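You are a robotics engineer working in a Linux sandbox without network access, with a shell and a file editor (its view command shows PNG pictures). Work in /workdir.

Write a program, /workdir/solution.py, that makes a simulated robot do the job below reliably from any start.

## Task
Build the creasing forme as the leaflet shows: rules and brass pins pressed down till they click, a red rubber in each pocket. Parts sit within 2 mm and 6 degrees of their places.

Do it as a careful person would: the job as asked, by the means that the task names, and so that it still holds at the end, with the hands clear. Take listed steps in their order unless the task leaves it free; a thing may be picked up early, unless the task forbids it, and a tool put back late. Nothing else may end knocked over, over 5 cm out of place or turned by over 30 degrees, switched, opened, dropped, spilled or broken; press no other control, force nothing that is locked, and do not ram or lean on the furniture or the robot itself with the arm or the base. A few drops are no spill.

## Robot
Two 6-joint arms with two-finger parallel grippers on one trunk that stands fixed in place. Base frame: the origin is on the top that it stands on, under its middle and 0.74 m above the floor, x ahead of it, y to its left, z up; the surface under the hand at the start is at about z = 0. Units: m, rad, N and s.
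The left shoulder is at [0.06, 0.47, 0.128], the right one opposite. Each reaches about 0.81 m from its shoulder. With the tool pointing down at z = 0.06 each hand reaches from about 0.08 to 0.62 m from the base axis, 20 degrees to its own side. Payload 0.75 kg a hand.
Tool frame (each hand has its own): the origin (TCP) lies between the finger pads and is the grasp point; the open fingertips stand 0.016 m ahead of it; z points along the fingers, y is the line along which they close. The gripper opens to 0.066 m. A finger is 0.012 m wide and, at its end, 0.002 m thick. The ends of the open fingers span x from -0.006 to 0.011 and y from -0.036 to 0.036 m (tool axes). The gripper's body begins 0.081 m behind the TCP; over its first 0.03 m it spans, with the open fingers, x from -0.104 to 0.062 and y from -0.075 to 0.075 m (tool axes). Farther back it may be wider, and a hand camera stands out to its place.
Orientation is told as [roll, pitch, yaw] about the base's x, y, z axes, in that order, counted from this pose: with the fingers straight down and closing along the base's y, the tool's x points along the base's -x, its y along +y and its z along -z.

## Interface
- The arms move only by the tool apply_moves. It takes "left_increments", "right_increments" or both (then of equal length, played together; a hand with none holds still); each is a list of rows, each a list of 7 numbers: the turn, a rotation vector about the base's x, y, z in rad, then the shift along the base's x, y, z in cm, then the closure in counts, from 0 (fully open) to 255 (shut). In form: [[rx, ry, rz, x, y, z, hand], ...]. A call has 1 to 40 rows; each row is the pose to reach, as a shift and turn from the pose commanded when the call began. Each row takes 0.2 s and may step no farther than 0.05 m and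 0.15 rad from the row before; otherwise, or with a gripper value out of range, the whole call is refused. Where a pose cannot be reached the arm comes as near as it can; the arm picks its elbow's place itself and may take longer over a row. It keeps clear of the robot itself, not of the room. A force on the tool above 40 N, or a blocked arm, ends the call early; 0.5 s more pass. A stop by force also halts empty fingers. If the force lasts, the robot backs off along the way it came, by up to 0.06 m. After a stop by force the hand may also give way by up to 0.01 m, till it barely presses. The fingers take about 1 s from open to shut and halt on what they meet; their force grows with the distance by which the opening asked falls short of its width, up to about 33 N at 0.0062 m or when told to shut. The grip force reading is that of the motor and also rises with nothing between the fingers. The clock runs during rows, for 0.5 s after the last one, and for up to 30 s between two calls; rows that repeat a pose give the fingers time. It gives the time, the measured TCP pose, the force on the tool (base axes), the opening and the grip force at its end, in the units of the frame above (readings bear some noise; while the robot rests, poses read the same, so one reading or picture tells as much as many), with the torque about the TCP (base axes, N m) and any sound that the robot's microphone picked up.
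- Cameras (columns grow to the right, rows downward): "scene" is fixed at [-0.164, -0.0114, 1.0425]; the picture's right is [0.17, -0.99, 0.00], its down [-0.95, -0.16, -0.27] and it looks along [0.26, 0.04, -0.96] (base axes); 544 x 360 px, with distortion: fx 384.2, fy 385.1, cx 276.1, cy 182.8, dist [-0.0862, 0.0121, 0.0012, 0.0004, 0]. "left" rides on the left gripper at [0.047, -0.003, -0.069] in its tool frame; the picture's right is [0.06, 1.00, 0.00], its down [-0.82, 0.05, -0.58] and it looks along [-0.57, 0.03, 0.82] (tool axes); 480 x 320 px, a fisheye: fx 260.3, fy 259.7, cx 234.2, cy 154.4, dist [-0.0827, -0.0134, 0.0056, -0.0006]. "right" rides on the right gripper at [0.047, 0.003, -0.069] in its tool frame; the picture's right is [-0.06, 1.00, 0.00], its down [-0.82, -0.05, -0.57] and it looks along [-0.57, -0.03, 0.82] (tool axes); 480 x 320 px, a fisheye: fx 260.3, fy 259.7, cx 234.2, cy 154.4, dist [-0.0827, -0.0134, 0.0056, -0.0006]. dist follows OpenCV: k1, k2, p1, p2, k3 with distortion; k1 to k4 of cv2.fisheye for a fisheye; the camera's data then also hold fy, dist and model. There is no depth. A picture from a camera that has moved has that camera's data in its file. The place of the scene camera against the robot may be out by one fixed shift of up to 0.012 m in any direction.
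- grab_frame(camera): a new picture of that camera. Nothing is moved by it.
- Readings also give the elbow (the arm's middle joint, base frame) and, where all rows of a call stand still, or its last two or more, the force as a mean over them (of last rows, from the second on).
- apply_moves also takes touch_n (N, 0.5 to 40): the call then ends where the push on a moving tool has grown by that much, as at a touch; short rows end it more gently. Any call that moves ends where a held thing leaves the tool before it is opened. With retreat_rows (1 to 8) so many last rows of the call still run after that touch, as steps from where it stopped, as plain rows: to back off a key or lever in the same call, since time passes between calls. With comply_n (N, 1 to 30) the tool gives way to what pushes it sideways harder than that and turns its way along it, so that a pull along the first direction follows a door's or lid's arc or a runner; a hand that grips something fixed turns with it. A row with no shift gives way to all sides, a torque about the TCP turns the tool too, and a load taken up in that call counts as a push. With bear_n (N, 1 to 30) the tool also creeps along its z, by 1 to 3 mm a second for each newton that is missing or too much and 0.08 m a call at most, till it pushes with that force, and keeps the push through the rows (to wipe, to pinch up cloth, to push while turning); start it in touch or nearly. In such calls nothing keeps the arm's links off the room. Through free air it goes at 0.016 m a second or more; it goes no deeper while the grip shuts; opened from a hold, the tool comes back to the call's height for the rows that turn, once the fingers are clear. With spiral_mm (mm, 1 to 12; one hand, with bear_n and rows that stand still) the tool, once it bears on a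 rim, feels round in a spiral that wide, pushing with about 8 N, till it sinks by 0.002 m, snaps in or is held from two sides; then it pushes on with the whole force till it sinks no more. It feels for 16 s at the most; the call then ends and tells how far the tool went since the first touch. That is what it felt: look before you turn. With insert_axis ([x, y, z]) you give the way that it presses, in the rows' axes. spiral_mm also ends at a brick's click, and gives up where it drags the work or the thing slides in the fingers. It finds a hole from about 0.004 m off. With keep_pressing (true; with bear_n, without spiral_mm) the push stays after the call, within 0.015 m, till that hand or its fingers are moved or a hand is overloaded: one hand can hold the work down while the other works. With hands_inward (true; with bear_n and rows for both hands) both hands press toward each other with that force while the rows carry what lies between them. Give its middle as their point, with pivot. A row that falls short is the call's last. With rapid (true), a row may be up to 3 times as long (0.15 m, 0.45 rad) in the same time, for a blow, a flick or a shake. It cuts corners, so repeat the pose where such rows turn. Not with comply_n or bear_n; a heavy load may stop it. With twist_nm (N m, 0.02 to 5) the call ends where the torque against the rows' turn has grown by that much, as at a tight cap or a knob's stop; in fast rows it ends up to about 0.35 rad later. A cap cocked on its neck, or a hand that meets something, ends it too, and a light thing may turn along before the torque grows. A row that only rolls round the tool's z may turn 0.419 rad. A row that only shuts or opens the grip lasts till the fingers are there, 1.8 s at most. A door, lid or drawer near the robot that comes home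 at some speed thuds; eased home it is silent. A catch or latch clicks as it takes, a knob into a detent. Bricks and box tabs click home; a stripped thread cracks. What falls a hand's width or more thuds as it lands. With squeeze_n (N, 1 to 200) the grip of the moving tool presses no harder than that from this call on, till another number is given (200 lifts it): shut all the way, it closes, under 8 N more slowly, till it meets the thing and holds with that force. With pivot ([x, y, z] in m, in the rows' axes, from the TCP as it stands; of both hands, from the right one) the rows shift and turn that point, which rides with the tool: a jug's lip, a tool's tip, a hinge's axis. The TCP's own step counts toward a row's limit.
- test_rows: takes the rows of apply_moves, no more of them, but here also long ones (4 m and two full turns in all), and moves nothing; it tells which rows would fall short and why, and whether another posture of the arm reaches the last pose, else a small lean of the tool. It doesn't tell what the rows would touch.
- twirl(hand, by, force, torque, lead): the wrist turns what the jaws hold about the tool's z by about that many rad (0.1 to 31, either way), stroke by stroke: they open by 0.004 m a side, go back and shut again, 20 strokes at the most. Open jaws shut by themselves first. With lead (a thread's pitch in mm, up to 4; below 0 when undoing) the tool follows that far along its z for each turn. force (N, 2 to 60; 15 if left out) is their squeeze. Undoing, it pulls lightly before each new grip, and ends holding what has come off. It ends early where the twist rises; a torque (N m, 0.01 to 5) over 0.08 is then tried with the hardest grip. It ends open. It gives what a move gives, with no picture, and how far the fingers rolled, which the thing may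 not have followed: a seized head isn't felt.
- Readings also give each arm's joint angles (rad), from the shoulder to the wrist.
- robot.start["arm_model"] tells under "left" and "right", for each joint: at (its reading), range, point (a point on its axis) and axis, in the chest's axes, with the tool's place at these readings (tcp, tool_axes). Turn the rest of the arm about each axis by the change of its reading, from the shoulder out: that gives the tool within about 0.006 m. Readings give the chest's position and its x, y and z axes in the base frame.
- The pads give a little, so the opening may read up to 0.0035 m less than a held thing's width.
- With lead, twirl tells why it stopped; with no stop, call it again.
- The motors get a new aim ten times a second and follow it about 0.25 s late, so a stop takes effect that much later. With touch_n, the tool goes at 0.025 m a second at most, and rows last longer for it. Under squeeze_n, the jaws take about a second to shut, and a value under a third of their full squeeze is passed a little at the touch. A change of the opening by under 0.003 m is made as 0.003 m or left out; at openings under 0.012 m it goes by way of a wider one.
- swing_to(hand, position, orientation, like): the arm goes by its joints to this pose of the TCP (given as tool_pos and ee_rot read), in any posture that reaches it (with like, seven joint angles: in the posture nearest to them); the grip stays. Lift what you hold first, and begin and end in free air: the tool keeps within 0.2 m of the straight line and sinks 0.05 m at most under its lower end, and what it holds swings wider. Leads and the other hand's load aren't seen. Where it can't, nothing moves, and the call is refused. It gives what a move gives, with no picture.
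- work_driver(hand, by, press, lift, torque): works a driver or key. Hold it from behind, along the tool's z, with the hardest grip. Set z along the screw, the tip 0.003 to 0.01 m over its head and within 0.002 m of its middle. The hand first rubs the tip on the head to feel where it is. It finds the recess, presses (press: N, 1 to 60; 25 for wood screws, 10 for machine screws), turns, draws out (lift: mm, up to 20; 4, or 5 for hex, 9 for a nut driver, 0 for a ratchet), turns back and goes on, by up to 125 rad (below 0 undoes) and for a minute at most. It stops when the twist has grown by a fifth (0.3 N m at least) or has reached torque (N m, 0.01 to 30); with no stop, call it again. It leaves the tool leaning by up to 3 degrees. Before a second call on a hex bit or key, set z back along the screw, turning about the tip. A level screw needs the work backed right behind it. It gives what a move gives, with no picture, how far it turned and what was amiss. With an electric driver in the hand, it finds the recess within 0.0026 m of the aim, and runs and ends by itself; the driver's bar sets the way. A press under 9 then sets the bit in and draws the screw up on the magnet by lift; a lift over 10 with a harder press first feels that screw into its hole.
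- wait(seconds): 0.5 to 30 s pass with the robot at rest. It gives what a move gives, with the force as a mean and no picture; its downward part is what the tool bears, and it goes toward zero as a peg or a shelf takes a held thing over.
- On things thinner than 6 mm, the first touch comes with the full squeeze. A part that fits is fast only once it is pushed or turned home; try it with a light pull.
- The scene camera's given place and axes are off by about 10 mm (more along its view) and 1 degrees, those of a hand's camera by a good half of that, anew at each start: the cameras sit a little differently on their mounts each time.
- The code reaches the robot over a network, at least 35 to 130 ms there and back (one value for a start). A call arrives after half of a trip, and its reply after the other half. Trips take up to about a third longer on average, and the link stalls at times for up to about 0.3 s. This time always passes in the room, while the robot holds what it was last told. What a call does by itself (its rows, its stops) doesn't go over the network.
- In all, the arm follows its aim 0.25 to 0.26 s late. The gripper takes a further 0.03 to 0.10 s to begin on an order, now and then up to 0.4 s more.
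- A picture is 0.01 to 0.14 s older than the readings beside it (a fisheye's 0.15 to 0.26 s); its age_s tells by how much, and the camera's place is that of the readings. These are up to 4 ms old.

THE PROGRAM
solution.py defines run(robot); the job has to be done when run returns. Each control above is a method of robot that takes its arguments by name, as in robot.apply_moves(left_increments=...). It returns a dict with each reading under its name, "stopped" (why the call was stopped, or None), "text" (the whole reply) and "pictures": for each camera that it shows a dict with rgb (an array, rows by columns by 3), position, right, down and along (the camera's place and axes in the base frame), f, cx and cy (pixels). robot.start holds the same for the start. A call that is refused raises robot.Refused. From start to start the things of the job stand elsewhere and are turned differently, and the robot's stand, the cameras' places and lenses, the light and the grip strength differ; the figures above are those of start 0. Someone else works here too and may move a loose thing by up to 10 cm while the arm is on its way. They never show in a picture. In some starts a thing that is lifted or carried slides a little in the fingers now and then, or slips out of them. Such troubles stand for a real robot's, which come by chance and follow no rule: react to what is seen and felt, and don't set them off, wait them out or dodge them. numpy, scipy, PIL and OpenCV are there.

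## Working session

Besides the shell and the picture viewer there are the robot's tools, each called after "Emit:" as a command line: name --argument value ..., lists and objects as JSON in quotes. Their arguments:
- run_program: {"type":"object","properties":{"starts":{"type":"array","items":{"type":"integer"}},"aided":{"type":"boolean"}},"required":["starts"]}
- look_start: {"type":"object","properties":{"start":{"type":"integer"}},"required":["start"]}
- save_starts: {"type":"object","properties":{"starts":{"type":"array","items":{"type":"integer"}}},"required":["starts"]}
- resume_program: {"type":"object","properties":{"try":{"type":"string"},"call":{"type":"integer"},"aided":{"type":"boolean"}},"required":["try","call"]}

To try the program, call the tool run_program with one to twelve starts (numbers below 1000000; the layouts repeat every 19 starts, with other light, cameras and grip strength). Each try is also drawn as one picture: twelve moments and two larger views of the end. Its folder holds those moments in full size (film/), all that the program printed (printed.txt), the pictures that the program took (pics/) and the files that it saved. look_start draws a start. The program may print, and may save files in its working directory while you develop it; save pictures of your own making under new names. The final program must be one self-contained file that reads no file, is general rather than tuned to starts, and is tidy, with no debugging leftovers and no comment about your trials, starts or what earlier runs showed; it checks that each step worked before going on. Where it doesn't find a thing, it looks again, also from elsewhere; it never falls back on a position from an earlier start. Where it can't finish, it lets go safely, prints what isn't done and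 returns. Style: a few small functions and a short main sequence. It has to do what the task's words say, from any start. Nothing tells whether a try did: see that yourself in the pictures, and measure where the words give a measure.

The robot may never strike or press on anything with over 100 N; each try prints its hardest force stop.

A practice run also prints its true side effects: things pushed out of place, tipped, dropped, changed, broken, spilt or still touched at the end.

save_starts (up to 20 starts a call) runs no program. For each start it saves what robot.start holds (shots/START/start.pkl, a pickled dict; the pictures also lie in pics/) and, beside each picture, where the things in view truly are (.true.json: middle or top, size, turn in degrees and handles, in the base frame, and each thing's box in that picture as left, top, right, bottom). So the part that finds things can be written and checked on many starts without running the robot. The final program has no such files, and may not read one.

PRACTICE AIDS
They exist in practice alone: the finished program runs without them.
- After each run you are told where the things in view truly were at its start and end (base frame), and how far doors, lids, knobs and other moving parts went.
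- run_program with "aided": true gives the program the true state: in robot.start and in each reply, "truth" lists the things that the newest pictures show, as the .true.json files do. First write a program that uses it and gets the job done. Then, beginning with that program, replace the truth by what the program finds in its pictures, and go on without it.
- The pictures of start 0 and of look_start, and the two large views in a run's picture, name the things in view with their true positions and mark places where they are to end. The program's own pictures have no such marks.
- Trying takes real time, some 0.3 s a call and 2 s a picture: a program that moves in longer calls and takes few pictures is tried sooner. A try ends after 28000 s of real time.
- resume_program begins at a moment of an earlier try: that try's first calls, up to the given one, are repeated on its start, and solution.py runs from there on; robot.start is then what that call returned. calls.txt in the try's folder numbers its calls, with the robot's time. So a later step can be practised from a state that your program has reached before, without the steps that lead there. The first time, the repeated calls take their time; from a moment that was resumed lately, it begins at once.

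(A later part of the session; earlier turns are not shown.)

```bash
cd /workdir && wc -l src/*.py && cat src/10_base.py src/20_things.py src/30_arm.py
```

```text
  196 src/10_base.py
  109 src/20_things.py
  217 src/30_arm.py
  232 src/40_find.py
  346 src/50_work.py
  145 src/60_main.py
 1245 total
"""Builds the creasing forme: long, medium and short rules, then rubbers, then brass pins."""
from collections import namedtuple
from contextlib import suppress
from itertools import product

import cv2
import numpy as np
from scipy import ndimage
from scipy.optimize import least_squares
from scipy.spatial.transform import Rotation

MM, DEG = 0.001, np.pi / 180


class Trouble(Exception):
    """A step did not work out."""


# ---------------------------------------------------------------- poses (4 x 4 matrices)

def pose(turn=(0, 0, 0), shift=(0, 0, 0)):
    T = np.eye(4)
    T[:3, :3] = Rotation.from_rotvec(turn).as_matrix()
    T[:3, 3] = shift
    return T


def at(x=0.0, y=0.0, z=0.0, yaw=0.0):
    return pose((0, 0, yaw), (x, y, z))


def from_axes(axes, origin):
    u, _, v = np.linalg.svd(np.array(axes, float).T)
    T = at(*origin)
    T[:3, :3] = u @ v
    return T


def inv(T):
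    return np.linalg.inv(T)


def apply(T, points):
    return np.asarray(points) @ T[:3, :3].T + T[:3, 3]


def gap(start, end):
    """The turn and the shift, in the outer frame, that lead from one pose to another."""
    turn = Rotation.from_matrix(end[:3, :3] @ start[:3, :3].T).as_rotvec()
    return np.r_[turn, end[:3, 3] - start[:3, 3]]


def moved(T, step):
    out = pose(step[:3]) @ T
    out[:3, 3] = T[:3, 3] + step[3:]
    return out


def yaw_of(T):
    return np.arctan2(T[1, 0], T[0, 0])


def unit(v):
    return v / (np.linalg.norm(v, axis=-1, keepdims=True) + 1e-12)


DOWN = pose((0, np.pi, 0))


# ---------------------------------------------------------------- pictures

class Picture:
    def __init__(self, data):
        self.rgb = data['rgb']
        self.pose = from_axes([data['right'], data['down'], data['along']], data['position'])
        self.focal = np.array([data['f'], data.get('fy', data['f'])])
        self.centre = np.array([data['cx'], data['cy']])
        self.dist = np.array(data.get('dist', np.zeros(5)), float)
        self.fisheye = data.get('model') == 'fisheye'
        linear = cv2.GaussianBlur((self.rgb.astype(np.float32) / 255) ** 2.2, (0, 0), 0.6)
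        self.light = linear[..., 0]
        self.warmth, self.redness = linear @ np.float32([1, 0, -1]), linear @ np.float32([1, -1.6, 0])
        self.free, self.share = np.ones(self.rgb.shape[:2], np.uint8), 0

    def pixels(self, points):
        """Where points, given in the camera's frame, appear."""
        k = self.dist
        if self.fisheye:
            r = np.hypot(points[..., 0], points[..., 1]) + 1e-12
            t = np.minimum(np.arctan2(r, points[..., 2]), 1.5)
            flat = points[..., :2] * (t * np.polyval([*k[3::-1], 1], t * t) / r)[..., None]
        else:
            x, y = np.moveaxis(points[..., :2] / np.maximum(points[..., 2:], 1e-3), -1, 0)
            r2 = np.minimum(x * x + y * y, 2)
            gain = np.polyval([k[4], k[1], k[0], 1], r2)
            flat = np.stack([x * gain + 2 * k[2] * x * y + k[3] * (r2 + 2 * x * x),
                             y * gain + 2 * k[3] * x * y + k[2] * (r2 + 2 * y * y)], -1)
        return flat * self.focal + self.centre

    def ground(self, pixel, height):
        """The point at this height that a pixel shows."""
        ray = np.r_[(pixel - self.centre) / self.focal, 1]
        for _ in range(30):
            ray[:2] += (pixel - self.pixels(ray)) / self.focal
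        ray = self.pose[:3, :3] @ ray
        return self.pose[:3, 3] + ray * (height - self.pose[2, 3]) / min(ray[2], -1e-3)

    def sample(self, image, pixels, outside=0.0):
        return ndimage.map_coordinates(image, [pixels[..., 1], pixels[..., 0]], order=1, cval=outside)

    def hide(self, pixels, margin=4):
        outline = [np.int32(np.clip(pixels, -2000, 2000))]
        cv2.fillPoly(self.free, outline, 0)
        cv2.polylines(self.free, outline, True, 0, 2 * margin)


# ---------------------------------------------------------------- fitting edge models
# An edge model is an array of samples: a point, the edge's direction, and the way to its brighter side.

def edge(a, b, brighter, step=3 * MM, trim=1 * MM):
    a, b = np.array(a, float), np.array(b, float)
    length = np.linalg.norm(b - a)
    count = max(1, int((length - 2 * trim) / step))
    along = trim + (np.arange(count) + 0.5) / count * (length - 2 * trim)
    return np.array([[a + unit(b - a) * s, unit(b - a), brighter] for s in along])


def rectangle(T, length, width, sign=1, step=3 * MM):
    """The rim of a dark patch in the plane z = 0 of T, or with sign -1 of a bright one."""
    corners = apply(T, np.array([[1, -1, 0], [1, 1, 0], [-1, 1, 0], [-1, -1, 0]]) * [length / 2, width / 2, 0])
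    return np.vstack([edge(a, b, sign * np.cross(unit(b - a), T[:3, 2]), step)
                      for a, b in zip(corners, np.roll(corners, -1, 0))])


def circle(T, radius, sign=1):
    angles = np.arange(20) * np.pi / 10
    out = np.c_[np.cos(angles), np.sin(angles), 0 * angles] @ T[:3, :3].T
    return np.stack([T[:3, 3] + radius * out, np.cross(T[:3, 2], out), sign * out], 1)


def outline(corners, T):
    """The outline of a bright convex body with these corners, at the pose T in the camera's frame."""
    seen = apply(T, corners)
    hull = corners[cv2.convexHull(np.float32(seen[:, :2] / seen[:, 2:]), returnPoints=False)[:, 0]]
    eye, parts = inv(T)[:3, 3], []
    for a, b in zip(hull, np.roll(hull, -1, 0)):
        across = unit(np.cross(b - a, a - eye))
        parts.append(edge(a, b, across * np.sign(across @ (corners.mean(0) - a)), 1 * MM, 0.1 * np.linalg.norm(b - a)))
    return np.vstack(parts)


def find_edges(pic, image, T, model, reach, contrast=0.012):
    """Searches across each sample for a step up in the image; gives its place, normal, and what was in view and found."""
    points = apply(T, model[:, 0])
    here = pic.pixels(points)
    along, bright = (pic.pixels(points + 1e-4 * model[:, k] @ T[:3, :3].T) - here for k in (1, 2))
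    along = unit(along)
    normal = np.c_[-along[:, 1], along[:, 0]]
    normal *= np.sign((normal * bright).sum(1))[:, None]
    offsets = np.arange(-reach - 1, reach + 1.1, 0.5)
    line = here[:, None] + normal[:, None] * offsets[:, None]
    profile = sum(pic.sample(image, line + k * along[:, None], np.nan) for k in (-1, 0, 1)) / 3
    slope, offsets = np.nan_to_num(profile[:, 2:] - profile[:, :-2]), offsets[1:-1]
    peak = (slope[:, 1:-1] >= slope[:, :-2]) & (slope[:, 1:-1] >= slope[:, 2:])
    best = 1 + np.argmax(peak * slope[:, 1:-1] * np.exp(-0.5 * (offsets[1:-1] / reach) ** 2), 1)
    a, b, c = (slope[np.arange(len(best)), best + k] for k in (-1, 0, 1))
    found = here + normal * (offsets[best] + np.clip(0.25 * (a - c) / (a - 2 * b + c - 1e-9), -0.25, 0.25))[:, None]
    in_view = pic.sample(pic.free, here) > 0
    return found, normal, in_view, in_view & (b >= a) & (b >= c) & (b > contrast) & (pic.sample(pic.free, found) > 0)


Fit = namedtuple('Fit', 'pose hits seen share')


def fit_pose(pic, image, guess, model, doubt, reaches=(8, 5, 3, 2), centre=None):
    """Pose of a model in the camera's frame. The guess is in doubt by these turns and shifts in the frame centre."""
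    T, total = guess, np.zeros(6)
    centre = at(z=0.1) if centre is None else centre
    prior = np.diag(1 / np.array(doubt) ** 2)
    for reach in reaches:
        found, normal, in_view, good = find_edges(pic, image, T, model, reach)
        for _ in range(4):
            points = apply(T, model[:, 0])
            here = pic.pixels(points)
            miss = ((here - found) * normal).sum(1)
            slope = np.stack([((pic.pixels(points + 1e-6 * e) - here) * normal).sum(1) / 1e-6 for e in centre[:3, :3].T], 1)
            J = np.c_[np.cross(apply(inv(centre), points), slope), slope]
            weight = good / (1 + (miss / (0.35 * reach)) ** 2) ** 2 / reach
            step = -np.linalg.solve(J.T @ (J * weight[:, None]) + prior, J.T @ (weight * miss) + prior @ total)
            T, total = centre @ pose(step[:3], step[3:]) @ inv(centre) @ T, total + step
    hits = good & (abs(miss) < 1)
    return Fit(T, hits, in_view.sum(), hits.sum() / max(in_view.sum(), 30))


def doubt_of(turn, shift):
    return np.r_[np.broadcast_to(turn, 3) * DEG, np.broadcast_to(shift, 3) * MM]


# ---------------------------------------------------------------- the things, as the leaflet and the racks have them

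class Kind:
    """A kind of part. Its own frame has the origin in the middle of its top and x along its length.
    Its tint is the colour that it has more of than the wood has, and the one that it has less of."""

    def __init__(self, name, size, proud, grip_depth, squeeze, tilt, tint):
        self.name, self.squeeze, self.tilt, self.tint = name, squeeze, np.array(tilt) * DEG, ['rgb'.index(c) for c in tint]
        self.size, self.proud, self.grip_depth = np.array(size) * MM, proud * MM, grip_depth * MM
        self.corners = np.array([[x, y, z] for x in (-0.5, 0.5) for y in (-0.5, 0.5) for z in (0, -1)]) * self.size


LONG = Kind('long rule', (84, 3, 23), 11, 9, 200, (12, 6), 'bg')
MEDIUM = Kind('medium rule', (54, 3, 23), 11, 9, 200, (10, 8), 'bg')
SHORT = Kind('short rule', (34, 3, 23), 11, 9, 200, (10, 10), 'bg')
RUBBER = Kind('rubber', (28, 16, 18), 13, 8, 20, (14, 8), 'rg')
PIN = Kind('brass pin', (10, 10, 23), 11, 9, 200, (15, 0), 'gb')
RULES = [LONG, MEDIUM, SHORT]
PIN.corners = np.array([[r * np.cos(a), r * np.sin(a), -z] for a in np.arange(24) * np.pi / 12
                        for r, z in ((4.2, 0), (5, 0.8), (5, 22.2), (4.2, 23))]) * MM
BOARD_TOP, RACK_PROUD = 18 * MM, 14.4 * MM


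class Seat:
    """A slot, pocket or hole: its middle on the board's top, with x along its length."""

    def __init__(self, kind, x, y, yaw=0, proud=None, full=False):
        self.kind, self.pose = kind, at(x * MM, y * MM, 0, yaw * DEG)
        self.full, self.fast, self.goal = full, False, self
        self.top = self.pose @ at(z=kind.proud if proud is None else proud)
        outward = 1 if self.pose[:3, 3] @ self.pose[:3, 1] > 0 else -1
        self.beside = self.pose @ {RUBBER: at(x=22 * MM), PIN: at(y=14 * MM)}.get(kind, at(y=8 * MM * outward))


class Board:
    """The forme or a rack. Each arm keeps its own idea of where the board's top lies, which stays near its anchor if it has one."""

    def __init__(self, name, size, seats, fixed=False):
        self.name, self.size, self.seats, self.fixed = name, np.array(size) * MM, seats, fixed
        self.pose, self.anchor = {}, {}

    def seats_for(self, kind):
        return [seat for seat in self.seats if seat.kind is kind]

    def place_for(self, arm):
        return self.pose.get(arm, next(iter(self.pose.values())))

    def model(self):
        parts = [rectangle(at(), *self.size, sign=-1, step=4 * MM)]
        for seat in self.seats:
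            length, width, _ = seat.kind.size
            play = 0.9 * MM if seat.kind is RUBBER else 0.4 * MM
            if seat.full and seat.kind in RULES:
                parts.append(rectangle(seat.top, length, width - 0.4 * MM))
            elif not seat.full:
                parts.append(circle(seat.pose, width / 2) if seat.kind is PIN else rectangle(seat.pose, length + play, width + play))
        return np.vstack(parts)

    def fit(self, pic, guess, doubt, reaches):
        return fit_pose(pic, pic.warmth, guess, self.model(), doubt, reaches)


class LooseRubber(Board):
    """A rubber that stands on the top: a board with one seat."""

    def __init__(self):
        super().__init__('rubber', (28, 16), [Seat(RUBBER, 0, 0, proud=0, full=True)])

    def fit(self, pic, guess, doubt, reaches):
        for reach in (reaches, reaches[-2:]):
            fit = fit_pose(pic, pic.redness, guess, outline(RUBBER.corners, guess), doubt * [0.2, 0.2, 4, 1, 1, 0.3], reach, guess)
            guess = fit.pose
        return fit


def make_boards():
    forme = Board('forme', (270, 216),
                  [Seat(LONG, x, 0, 90) for x in (60, 0, -40, -100)]
                  + [Seat(MEDIUM, x, y) for x, y in ((-70, 85), (-70, 47), (30, -85), (30, -47))]
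                  + [Seat(SHORT, x, y) for x in (-20, 80) for y in (47, -47)]
                  + [Seat(RUBBER, x, 0, 90) for x in (-70, -20, 30, 80)]
                  + [Seat(PIN, x, y) for x, y in ((119, 18), (100, -88), (-85, -88))], fixed=True)
    rows = (-54, -18, 18, 54)
    long_rack = Board('rack of long rules', (149, 149), [Seat(LONG, x, 22, 90, RACK_PROUD, True) for x in rows]
                      + [Seat(PIN, x, -54, 0, RACK_PROUD, True) for x in (-45, 0, 45)])
    short_rack = Board('rack of short rules', (149, 149),
                       [Seat(kind, x, y, 0, RACK_PROUD, True) for kind, x in ((MEDIUM, -32), (SHORT, 42)) for y in rows])
    return forme, [long_rack, short_rack]


# Outer, end and inner edge of a finger (tool frame, y from its pad), each with the way off the finger.
FINGER = np.array([[[6.3, 2.2, 15], [11.45, 14.45, -12], [0, 1000, 0]],
                   [[5, -0.2, 16], [-4, -0.1, 16.35], [0, -1000, 0]],
                   [[-5.6, 0.3, 12], [-22.9, 5.15, -35], [0, -1000, 0]]]) * MM
FINGERTIP = 16 * MM
HAND = np.array([[x, y, -81] for x in (-104, 62) for y in (-75, 75)]) * MM


def finger_model(opening):
    return np.vstack([edge((a + [0, opening / 2, 0]) * mirror, (b + [0, opening / 2, 0]) * mirror, off * mirror, 1 * MM, 0)
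                      for mirror in np.array([[1, 1, 1], [1, -1, 1]]) for a, b, off in FINGER])


def finger_outline(opening, side):
    corners = np.array([[16, 90, -26], [16, 25, -25], [6.3, 0, 17], [-5, 0, 17], [-40, 9, -70], [-40, 90, -70]]) * MM
    corners = (corners + [0, opening / 2, 0]) * [1, side, 1]
    return np.vstack([np.linspace(a, b, 8) for a, b in zip(corners, np.roll(corners, -1, 0))])


# ---------------------------------------------------------------- an arm

JOINTS = [0, 1, 3, 4, 5, 6]
STIFFNESS = np.array([43, 265, 227, 10, 37, 10])
SLACK = np.array([0.3, 2.5, 0.5, 0.3, 0.3, 0.3]) / 1000
FULL_OPENING = 66 * MM
STRETCHED = 0.55


def detour(points, centre, room):
    """Bends a line of points so that it keeps this much room round an upright obstacle, as far as its ends allow."""
    out = (points - centre) * [1, 1, 0]
    distance, along = np.linalg.norm(out, axis=1), np.linalg.norm(points - points[0], axis=1)
    wanted = np.minimum(room, np.minimum(distance[0] + along, distance[-1] + along[::-1]))
    return points + unit(out) * np.maximum(wanted - distance, 0)[:, None]


class Arm:
    """Moves one arm and sees with its camera. Poses are true ones: the readings, corrected by what the camera saw."""

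    def __init__(self, robot, side):
        model, chest = robot.start['arm_model'][side], np.array(robot.start['chest position'])
        self.robot, self.side, self.other, self.parked = robot, side, None, False
        self.grip, self.load, self.held, self.heard, self.failed_at = 0, None, None, '', []
        self.home, self.range = np.array(model['at'])[JOINTS], np.array(model['range'])[JOINTS]
        self.axes, self.points = unit(np.array(model['axis'])[JOINTS]), np.array(model['point'])[JOINTS] + chest
        self.home_tool = from_axes(model['tool_axes'], model['tcp'] + chest)
        self.shoulder = self.points[1]
        self.offsets, self.way = np.zeros(6), np.zeros(6)
        self.read(robot.start)
        self.settle()
        self.camera = inv(self.forward(self.joints)) @ Picture(robot.start['pictures'][side]).pose

    def read(self, reply):
        self.reply = reply
        self.joints = np.array(reply[self.side + '_joint angles'])[JOINTS]
        self.opening = reply[self.side + '_opening']
        self.heard += str(reply.get('heard', ''))

    @property
    def clicked(self):
        return self.heard.rfind('snap') > self.heard.rfind('pop')

    def forward(self, joints, jacobian=False):
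        T, axes, points = np.eye(4), [], []
        turns = Rotation.from_rotvec(self.axes * (joints - self.home)[:, None]).as_matrix()
        for axis, point, turn in zip(self.axes, self.points, turns):
            axes.append(T[:3, :3] @ axis)
            points.append(apply(T, point))
            T[:3, 3] += T[:3, :3] @ (point - turn @ point)
            T[:3, :3] = T[:3, :3] @ turn
        T = T @ self.home_tool
        return (T, np.hstack([axes, np.cross(axes, T[:3, 3] - points)]).T) if jacobian else T

    @property
    def tool(self):
        return self.forward(self.joints + self.offsets)

    def heading(self, point):
        """The yaw at which the hand's camera looks away from the shoulder."""
        return np.arctan2(*(point[:2] - self.shoulder[:2])[::-1])

    def solve(self, target, seed=None):
        """The joint readings that truly put the tool at the target, elbow up; None if there are none."""
        if seed is None:
            bearing = self.heading(target[:3, 3])
            roll = (yaw_of(target @ DOWN) - bearing + np.pi) % (2 * np.pi) - np.pi
            waist = self.home[0] + self.axes[0, 2] * (bearing - self.heading(self.points[4]))
            seed = np.array([waist, 0.3, 1.6, 0, 1.2, np.sign(self.axes[5, 2]) * roll])
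        joints = seed + self.offsets
        for _ in range(20):
            T, J = self.forward(joints, True)
            error = gap(T, target)
            if abs(error).max() < 1e-5:
                joints = joints - self.offsets
                return joints if (abs(joints - self.range.mean(1)) < np.diff(self.range)[:, 0] / 2 - 0.04).all() else None
            step = np.linalg.solve(J.T @ J + 1e-6 * np.eye(6), J.T @ error)
            joints = joints + step / max(1, abs(step).max() / 0.4)
        return None

    def crowding(self, T):
        """By how much the hand, at this tool pose, is too near its arm's base or the camera pole."""
        low, high, middle, front = apply(T, np.array([[0, 0, -55], [0, 0, -200], [0, 0, -90], [-100, 0, -95]]) * MM)[:, :2]
        base = min(np.linalg.norm(point - self.shoulder[:2]) for point in (low, high))
        behind_pole = 0.112 - middle[0] if middle[1] * self.shoulder[1] < 0 else 0
        return max(0, 0.175 - base, 0.11 - np.linalg.norm(middle), 0.05 - np.linalg.norm(front), behind_pole)

    def command(self, joints, wrench=np.zeros(6)):
        """The aim that brings the soft joints to these angles against sag and friction, and exerts a wrench there."""
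        T, J = self.forward(joints + self.offsets, True)
        reach = np.linalg.norm((T[:3, 3] - self.shoulder)[:2])
        sag = np.array([0, 3 - 60 * reach, -7, 0, 0, 0]) / 1000
        play = np.array([2, 8 + 25 * reach, 5.8, 2.2, 2.7, 3.5]) / 1000
        return joints + sag + self.way * play + J.T @ wrench / STIFFNESS

    def settle(self):
        """In free air: takes the place that the arm has reached as the one it was sent to."""
        self.want, self.turned, self.aim = self.joints, self.joints, self.command(self.joints)

    def relax(self):
        """In touch: stops pushing, and stays where it is."""
        self.want, self.turned, self.way = self.joints, self.joints, np.zeros(6)
        self.play([self.joints], rest=0)

    def play(self, path, wrenches=None, rest=2, **options):
        """Leads the joints through a list of angles and lets them come to rest."""
        aims = [self.aim]
        for joints, wrench in zip(path, wrenches or np.zeros((len(path), 6))):
            before = self.way[1]
            self.turned = np.where(self.way * (joints - self.turned) > 0, joints, self.turned)
            self.way = np.where(abs(joints - self.turned) > SLACK, np.sign(joints - self.turned), self.way)
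            if self.way[1] != before:
                aims.append(self.command(self.want, wrench))
            self.want = joints
            aims.append(self.command(joints, wrench))
        poses = [self.forward(self.aim)]
        for a, b in zip(aims, aims[1:]):
            step = gap(self.forward(a), self.forward(b))
            count = 1 + int(max(np.linalg.norm(step[:3]) / 0.145, np.linalg.norm(step[3:]) / 0.048))
            poses += [self.forward(q) for q in np.linspace(a, b, count + 1)[1:]]
        poses, self.aim = poses + poses[-1:] * rest, aims[-1]
        for first in range(0, len(poses) - 1, 40):
            rows = [[*(gap(poses[first], T) * [1, 1, 1, 100, 100, 100]).tolist(), self.grip] for T in poses[first + 1:first + 41]]
            fault = self.send(rows, options)
            if fault:
                self.way = np.zeros(6)
                self.settle()
                raise Trouble(fault)

    def send(self, rows, options):
        """Plays rows on the robot; gives what went wrong, if anything did."""
        try:
            self.read(self.robot.apply_moves(**{self.side + '_increments': rows}, **options))
        except self.robot.Refused as refusal:
            return str(refusal)
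        brief(self)
        return self.reply['stopped'] or 'out of reach' in self.reply['text'] and 'the arm fell short'

    def follow(self, targets, forces=None, point=None, dead=(0, 0.012), **options):
        """Leads the tool through poses, pushing with these forces at a point. The shoulder, which sticks the most, is not
        turned for a step within its dead band, onward and back: the tool leans a little about the point instead."""
        path, wrenches = [self.want], []
        for target, force in zip(targets, np.zeros((len(targets), 3)) if forces is None else forces):
            joints, lever = self.solve(target, path[-1]), np.zeros(3) if point is None else point - target[:3, 3]
            if joints is None:
                raise Trouble('a pose is out of reach')
            back = path[-1][1] - joints[1]
            if -dead[0] < back * self.way[1] < dead[1] and self.way[1]:
                J = self.forward(joints + self.offsets, True)[1]
                lean = np.linalg.solve(J, np.r_[J[:3, 1], np.cross(lever, J[:3, 1])])
                joints = joints + lean * back / lean[1]
            path.append(joints)
            wrenches.append(np.r_[np.cross(lever, force), force])
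        self.play(path[1:], wrenches, **options)

    def go(self, target, step=35 * MM, **options):
        """Goes on a straight line to a pose in free air."""
        start = self.forward(self.want + self.offsets)
        way = gap(start, target)
        count = 1 + int(max(np.linalg.norm(way[:3]) / 0.13, np.linalg.norm(way[3:]) / step))
        self.follow([moved(start, way * (k + 1) / count) for k in range(count)], **options)
        self.settle()

    def travel(self, target, parking=False):
        """Goes to a pose above the work, whichever way round the wrist has to turn, once the other arm is away."""
        goal, self.parked = self.solve(target), False
        if goal is None:
            raise Trouble('a pose is out of reach')
        if not parking:
            self.other.park()
        start = self.forward(self.want + self.offsets)[:3, 3]
        count = 1 + int(max(np.linalg.norm(target[:3, 3] - start) / (42 * MM), np.linalg.norm(gap(self.tool, target)[:3]) / 0.13,
                            abs(goal - self.want)[5] / 0.2))
        path, points = [], detour(detour(np.linspace(start, target[:3, 3], count + 1), self.shoulder, 0.21), np.zeros(3), 0.16)
        for joints, point in zip(np.linspace(self.want, goal, count + 1)[1:], points[1:]):
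            T = self.forward(joints + self.offsets)
            T[:3, 3] = point
            straight = self.solve(T, joints)
            path.append(joints if straight is None else straight)
        self.play(path)
        self.settle()

    def rise(self, height):
        """Goes straight up, at first slowly, from where the tool is; by the shoulder alone where there is no straight way."""
        start, J = self.forward(self.joints + self.offsets, True)
        self.settle()
        path = [self.joints]
        for z in (2 * MM, 6 * MM, 11 * MM, 17 * MM, height):
            joints = self.solve(at(z=z) @ start, path[-1])
            if joints is None or abs(joints - path[-1]).max() > 0.4:
                joints = path[-1] + np.eye(6)[1] * (start[2, 3] + z - self.forward(path[-1] + self.offsets)[2, 3]) / J[5, 1]
            path.append(joints)
        self.play(path[1:], rest=0)
        self.settle()

    def park(self):
        if not self.parked:
            point = self.shoulder + [0.25, 0, 0.11]
            self.travel(at(*point) @ DOWN, parking=True)
            self.parked = True

    def open_to(self, width):
        """Sets the opening for the moves to come."""
        self.grip = int(round(255 * (1 - width / FULL_OPENING)))

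    def look(self, masked=True):
        reply = self.robot.grab_frame(camera=self.side)
        self.heard += str(reply.get('heard', ''))
        pic = Picture(reply['pictures'][self.side])
        rows, columns = np.indices(pic.free.shape)
        pic.free[np.hypot(columns - pic.centre[0], rows - pic.centre[1]) > 0.88 * pic.focal[0]] = 0
        for side in (1, -1) * masked:
            pic.hide(pic.pixels(apply(inv(self.camera), finger_outline(self.opening, side))), 3)
        pic.pose = self.tool @ self.camera
        return pic
```

```bash
cd /workdir && cat src/40_find.py
```

```text
# ---------------------------------------------------------------- finding things

CELL = 3 * MM
GRID = np.stack(np.meshgrid(np.arange(-0.15, 0.75, CELL), np.arange(-0.6, 0.6, CELL), 0), -1)[:, :, 0]
WIDE, NEAR = (16, 12, 8, 5, 3, 2), (8, 5, 3, 2)


def colours(pic):
    r, g, b = np.moveaxis(cv2.GaussianBlur(pic.rgb, (0, 0), 0.7).astype(np.float32) + 4, -1, 0)
    wood = (r > 1.06 * g) & (r < 1.6 * g) & (r > 1.25 * b) & (r > 70) & (b > 0.3 * r)
    green = (g > 1.06 * r) & (g > 1.04 * b)
    red = (r > 1.7 * g) & (r > 1.7 * b) & (r > 50)
    return [(mask & (pic.free > 0)).astype(np.float32) for mask in (wood, green, red)]


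def spot_boards(pic, size, avoid=()):
    """Rough poses, best first, of wooden rectangles of this size on the green top."""
    pixels = pic.pixels(apply(inv(pic.pose) @ at(z=BOARD_TOP), GRID))
    wood, green = (pic.sample(mask, pixels) for mask in colours(pic)[:2])
    half = int(np.hypot(*size) / 2 / CELL) + 8
    u, v = np.meshgrid(*[np.arange(-half, half + 1) * CELL] * 2)
    yaws, scores = np.arange(0, 90 if size[0] == size[1] else 180, 3) * DEG, []
    for a in yaws:
        out = np.maximum(abs(u * np.cos(a) + v * np.sin(a)) - size[0] / 2, abs(v * np.cos(a) - u * np.sin(a)) - size[1] / 2)
        body, rim, ring = (m / m.sum() for m in (out < 0, (out < 0) & (out > -15 * MM), (out > 3 * MM) & (out < 20 * MM)))
        scores.append(cv2.filter2D(wood, -1, (body + rim) / 2 - ring, borderType=cv2.BORDER_CONSTANT)
                      - cv2.filter2D(green, -1, (body + rim) / 2, borderType=cv2.BORDER_CONSTANT))
    scores, found = np.array(scores), []
    for board in avoid:
        inside = abs(apply(inv(board.place_for(None)), GRID)[..., :2]) < board.size / 2 + 40 * MM
        scores[:, inside.all(-1)] = -1
    while len(found) < 3 and scores.max() > 0.25:
        a, i, j = np.unravel_index(scores.argmax(), scores.shape)
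        found.append(at(*GRID[i, j, :2], BOARD_TOP, yaws[a]))
        scores[:, np.linalg.norm(GRID - GRID[i, j], axis=-1) < 0.12] = -1
    return found


def spot_rubbers(pic):
    """Rough poses of red things of a rubber's size that stand on the green top."""
    _, green, red = colours(pic)
    count, labels, stats, centres = cv2.connectedComponentsWithStats(np.uint8(red))
    found = []
    for k in range(1, count):
        point = pic.ground(centres[k], RUBBER.size[2] / 2)
        area = stats[k, cv2.CC_STAT_AREA] * (np.linalg.norm(point - pic.pose[:3, 3]) / pic.focal[0]) ** 2
        ring = circle(at(*point[:2]), 35 * MM)[:, 0]
        if 200 < area / MM ** 2 < 1300 and pic.sample(green, pic.pixels(apply(inv(pic.pose), ring))).mean() > 0.3:
            found.append(at(*point[:2], RUBBER.size[2]))
    return found


def filled(pic, T, seat):
    """How much of a seat's part shows, by its colour, where its top belongs; None if that is out of view."""
    length, width, _ = seat.kind.size
    probes = np.array([[[x, y, 0] for y in (-1 * MM, 0, 1 * MM, -width - 5 * MM, width + 5 * MM)] for x in np.linspace(-0.4, 0.4, 9) * length])
    pixels = pic.pixels(apply(T @ seat.top, probes))
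    r, g, b = (pic.sample(channel, pixels) + 4 for channel in np.moveaxis(np.float32(pic.rgb), -1, 0))
    tint = (r - b) / (r + b)
    if seat.kind is RUBBER:
        match = r[:, 1] > 1.6 * g[:, 1]
    elif seat.kind is PIN:
        match = (tint[:, :3].max(1) > tint[:, 3:].min(1) + 0.12) & (r[:, 1] > 0.3 * r[:, 3:].max(1))
    else:
        match = (tint[:, :3].min(1) < 0.6 * tint[:, 3:].max(1)) & (r[:, :3].min(1) > 0.3 * r[:, 3:].min(1))
    in_view = pic.sample(pic.free, pixels[:, 1]) > 0
    return match[in_view].mean() if in_view.sum() > 2 else None


def agreement(pic, T, board):
    """How well the picture bears out which seats of a board are full."""
    shown = [(filled(pic, T, seat), seat.full) for seat in board.seats]
    return np.mean([0.5] + [share if full else 1 - share for share, full in shown if share is not None])


def most_hits(fits):
    return max(fits, key=lambda fit: fit.hits.sum())


def nearby(T, step):
    return [at(x * step, y * step) @ T for x, y in ((0, 0), (1, 1), (1, -1), (-1, 1), (-1, -1))]


def viewpoint(arm, point, distance, turn=0.0, slant=22 * DEG):
    """A reachable tool pose from which the camera sees the point at this slant to the fingers' direction."""
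    back = at(*distance * np.array([np.sin(slant), 0, -np.cos(slant)]) - arm.camera[:3, 3])
    views = {lean: at(*point, arm.heading(point)) @ pose((0, -lean * DEG, 0)) @ at(yaw=turn) @ DOWN @ back for lean in range(-45, 41, 5)}
    for lean in sorted(views, key=lambda lean: abs(lean + 10) + 5 * arm.crowding(views[lean]) / MM):
        joints = arm.solve(views[lean])
        if joints is not None and joints[2] > STRETCHED:
            return views[lean]
    raise Trouble('no view of a thing is within reach')


def nearest_arm(arms, T):
    return min(arms, key=lambda arm: np.linalg.norm(arm.shoulder - T[:3, 3]))


def look_around(arms):
    """Pictures of the top: the scene camera's, then the hands' from several places."""
    for arm in arms:
        arm.park()
    yield Picture(arms[0].robot.grab_frame(camera='scene')['pictures']['scene'])
    for spots in (((75, 0.28), (35, 0.3)), ((60, 0.5), (25, 0.52), (-5, 0.45), (0, 0.22))):
        for arm in arms:
            arm.open_to(FULL_OPENING)
            for bearing, reach in spots:
                turned = at(*arm.shoulder[:2], 0, -np.sign(arm.shoulder[1]) * bearing * DEG)
                arm.travel(viewpoint(arm, apply(turned, [reach, 0, 0]), 0.32))
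                yield arm.look()


def search(arms, name, spot, confirm):
    """Looks around until a closer look confirms something spotted."""
    for pic in look_around(arms):
        for rough in spot(pic):
            with suppress(Trouble):
                return confirm(nearest_arm(arms, rough), rough)
    raise Trouble(f'the {name} was not found')


def levelled(T):
    return at(*T[:2, 3], BOARD_TOP, yaw_of(T))


def identify(pic, boards, rough):
    """The board that fits the picture best near a rough place, and its fit."""
    size = boards[0].size
    spots = [T for T in spot_boards(pic, size) if np.linalg.norm(gap(T, rough)[3:]) < 0.15]
    turns = np.arange(0, 360, 90 if size[0] == size[1] else 180) * DEG
    guesses = [inv(pic.pose) @ T @ at(yaw=turn) for spot in spots[:1] + [rough] for T in nearby(spot, 9 * MM) for turn in turns]
    fits = [(board, board.fit(pic, guess, doubt_of(5, 30), WIDE)) for board in boards for guess in guesses]
    return max(fits, key=lambda pair: pair[1].hits.sum() * agreement(pic, pair[1].pose, pair[0]))


def survey(arm, boards, rough, least=0.45):
    """Looks at a place from above; gives which of the boards lies there, having found its pose."""
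    arm.open_to(FULL_OPENING)
    arm.travel(viewpoint(arm, rough[:3, 3], 0.27, slant=26 * DEG))
    pic = arm.look()
    board, fit = identify(pic, boards, rough)
    if fit.share < least:
        rough = levelled(pic.pose @ fit.pose)
        pic.pose = rough @ inv(fit.pose)
        board, fit = identify(pic, boards, rough)
    say('survey', board.name, fit.hits.sum(), '%.2f %.2f' % (fit.share, agreement(pic, fit.pose, board)), show(gap(at(), arm.tool @ arm.camera @ fit.pose)))
    if fit.share < least or agreement(pic, fit.pose, board) < 0.6:
        raise Trouble(f'the {board.name} is not where it seemed to be')
    board.pose[arm] = arm.tool @ arm.camera @ fit.pose
    return board


def survey_rubber(arm, rough):
    arm.open_to(40 * MM)
    arm.travel(viewpoint(arm, rough[:3, 3], 0.21))
    pic, rubber = arm.look(), LooseRubber()
    for spot in sorted(spot_rubbers(pic), key=lambda T: np.linalg.norm(gap(T, rough)[3:])):
        fit = most_hits(rubber.fit(pic, inv(pic.pose) @ spot @ at(yaw=yaw), doubt_of(3, 6), NEAR) for yaw in np.arange(0, 180, 20) * DEG)
        say('rubber', fit.hits.sum(), round(fit.share, 2), show(gap(at(), pic.pose @ fit.pose)))
        if fit.share > 0.55:
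            rubber.pose[arm] = pic.pose @ fit.pose
            return rubber
    raise Trouble('no rubber is where one seemed to be')


def sight(arm, board, wide=False):
    """Brings the arm's idea of a board's pose up to date from one picture."""
    pic, guess = arm.look(), board.place_for(arm)
    free = pic.free.copy()
    if arm.load:
        pic.hide(cv2.convexHull(np.float32(pic.pixels(apply(inv(arm.camera) @ arm.held, arm.load.corners)))), 2)

    def credible(fit):
        return arm not in board.anchor or np.linalg.norm(gap(pic.pose, board.anchor[arm] @ inv(fit.pose))[3:]) < 13 * MM

    fit = near = board.fit(pic, inv(pic.pose) @ guess, doubt_of(1, 3), NEAR)
    if wide and fit.share < 0.8:
        others = [board.fit(pic, inv(pic.pose) @ T, doubt_of(2, 15), WIDE) for T in nearby(board.anchor.get(arm, guess), 8 * MM)]
        fit = max([near] + others, key=lambda fit: credible(fit) * fit.hits.sum() * (1.15 if fit is near else 1))
    note(what='sight', pic=pic.pose, fit=fit, board=board.name, camera=arm.camera, full=[s.full for s in board.seats], held=arm.held, load=arm.load and arm.load.name)
    say('      sight', board.name, fit.hits.sum(), '%.2f' % fit.share, show(gap(arm.tool, guess @ inv(fit.pose) @ inv(arm.camera))))
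    seen = credible(fit) and (fit.share > 0.45 or fit.hits.sum() > 45 and not wide)
    if not seen and not board.fixed and (wide or fit.seen > 60):
        raise Trouble(f'the {board.name} was not seen')
    board.pose[arm], pic.free, pic.share = pic.pose @ fit.pose if seen else guess, free, fit.share
    return pic


def find_camera(arm):
    """Finds the camera's place on the gripper from how it sees the fingers."""
    pic, model = arm.look(masked=False), finger_model(arm.opening)
    guesses = [at(x * MM, y * MM, z * MM) @ inv(arm.camera) for x, y in product(range(-10, 11, 5), repeat=2) for z in (-7, 0, 7)]
    fit = most_hits(fit_pose(pic, pic.light, T, model, doubt_of(0.6, 8), WIDE) for T in guesses)
    say('fingers', fit.hits.sum(), fit.share, show(gap(arm.camera, inv(fit.pose))))
    if fit.share < 0.78:
        raise Trouble('the fingers were not seen')
    arm.camera = inv(fit.pose)


def find_offsets(arm, forme, views):
    """Finds the joints' offsets with which all views, each joint angles and a pose seen, show one level forme."""
    def misses(v):
        errors = [gap(arm.forward(q + v[:6]), at(v[6], v[7], BOARD_TOP, v[8]) @ inv(T) @ inv(arm.camera)) for q, T in views]
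        return np.r_[(errors / doubt_of(0.2, 1)).ravel(), v[:6] / (3 * DEG)]

    start = forme.pose[arm]
    best = least_squares(misses, np.r_[arm.offsets, start[:2, 3], yaw_of(start)], loss='soft_l1').x
    say('offsets', np.degrees(best[:6]), best[6:8] * 1000, np.degrees(best[8]), abs(misses(best)[:-6].reshape(-1, 6)).max(0))
    arm.offsets, forme.pose[arm] = best[:6], at(best[6], best[7], BOARD_TOP, best[8])


def calibrate(arm, forme, rough):
    """Gets to know an arm and its camera from several views of the forme."""
    forme.anchor.pop(arm, None)
    survey(arm, [forme], rough, 0.8)
    views = [(arm.joints, inv(arm.tool @ arm.camera) @ forme.pose[arm])]
    arm.open_to(40 * MM)
    for count, (turn, distance, shift) in enumerate(((0, 0.18, 0.03), (-50, 0.2, 0.06), (50, 0.2, 0.06), (0, 0.2, 0.12))):
        find_offsets(arm, forme, views)
        middle = forme.pose[arm][:3, 3]
        arm.go(viewpoint(arm, middle + shift * unit(arm.shoulder - middle) * [1, 1, 0], distance, turn * DEG, 10 * DEG))
        if not count:
            find_camera(arm)
            find_offsets(arm, forme, views)
        if sight(arm, forme, wide=True).share > 0.8:
            views.append((arm.joints, inv(arm.tool @ arm.camera) @ forme.pose[arm]))
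    if len(views) < 4:
        raise Trouble('the forme was not seen well')
    find_offsets(arm, forme, views)
    forme.anchor[arm] = forme.pose[arm]
```

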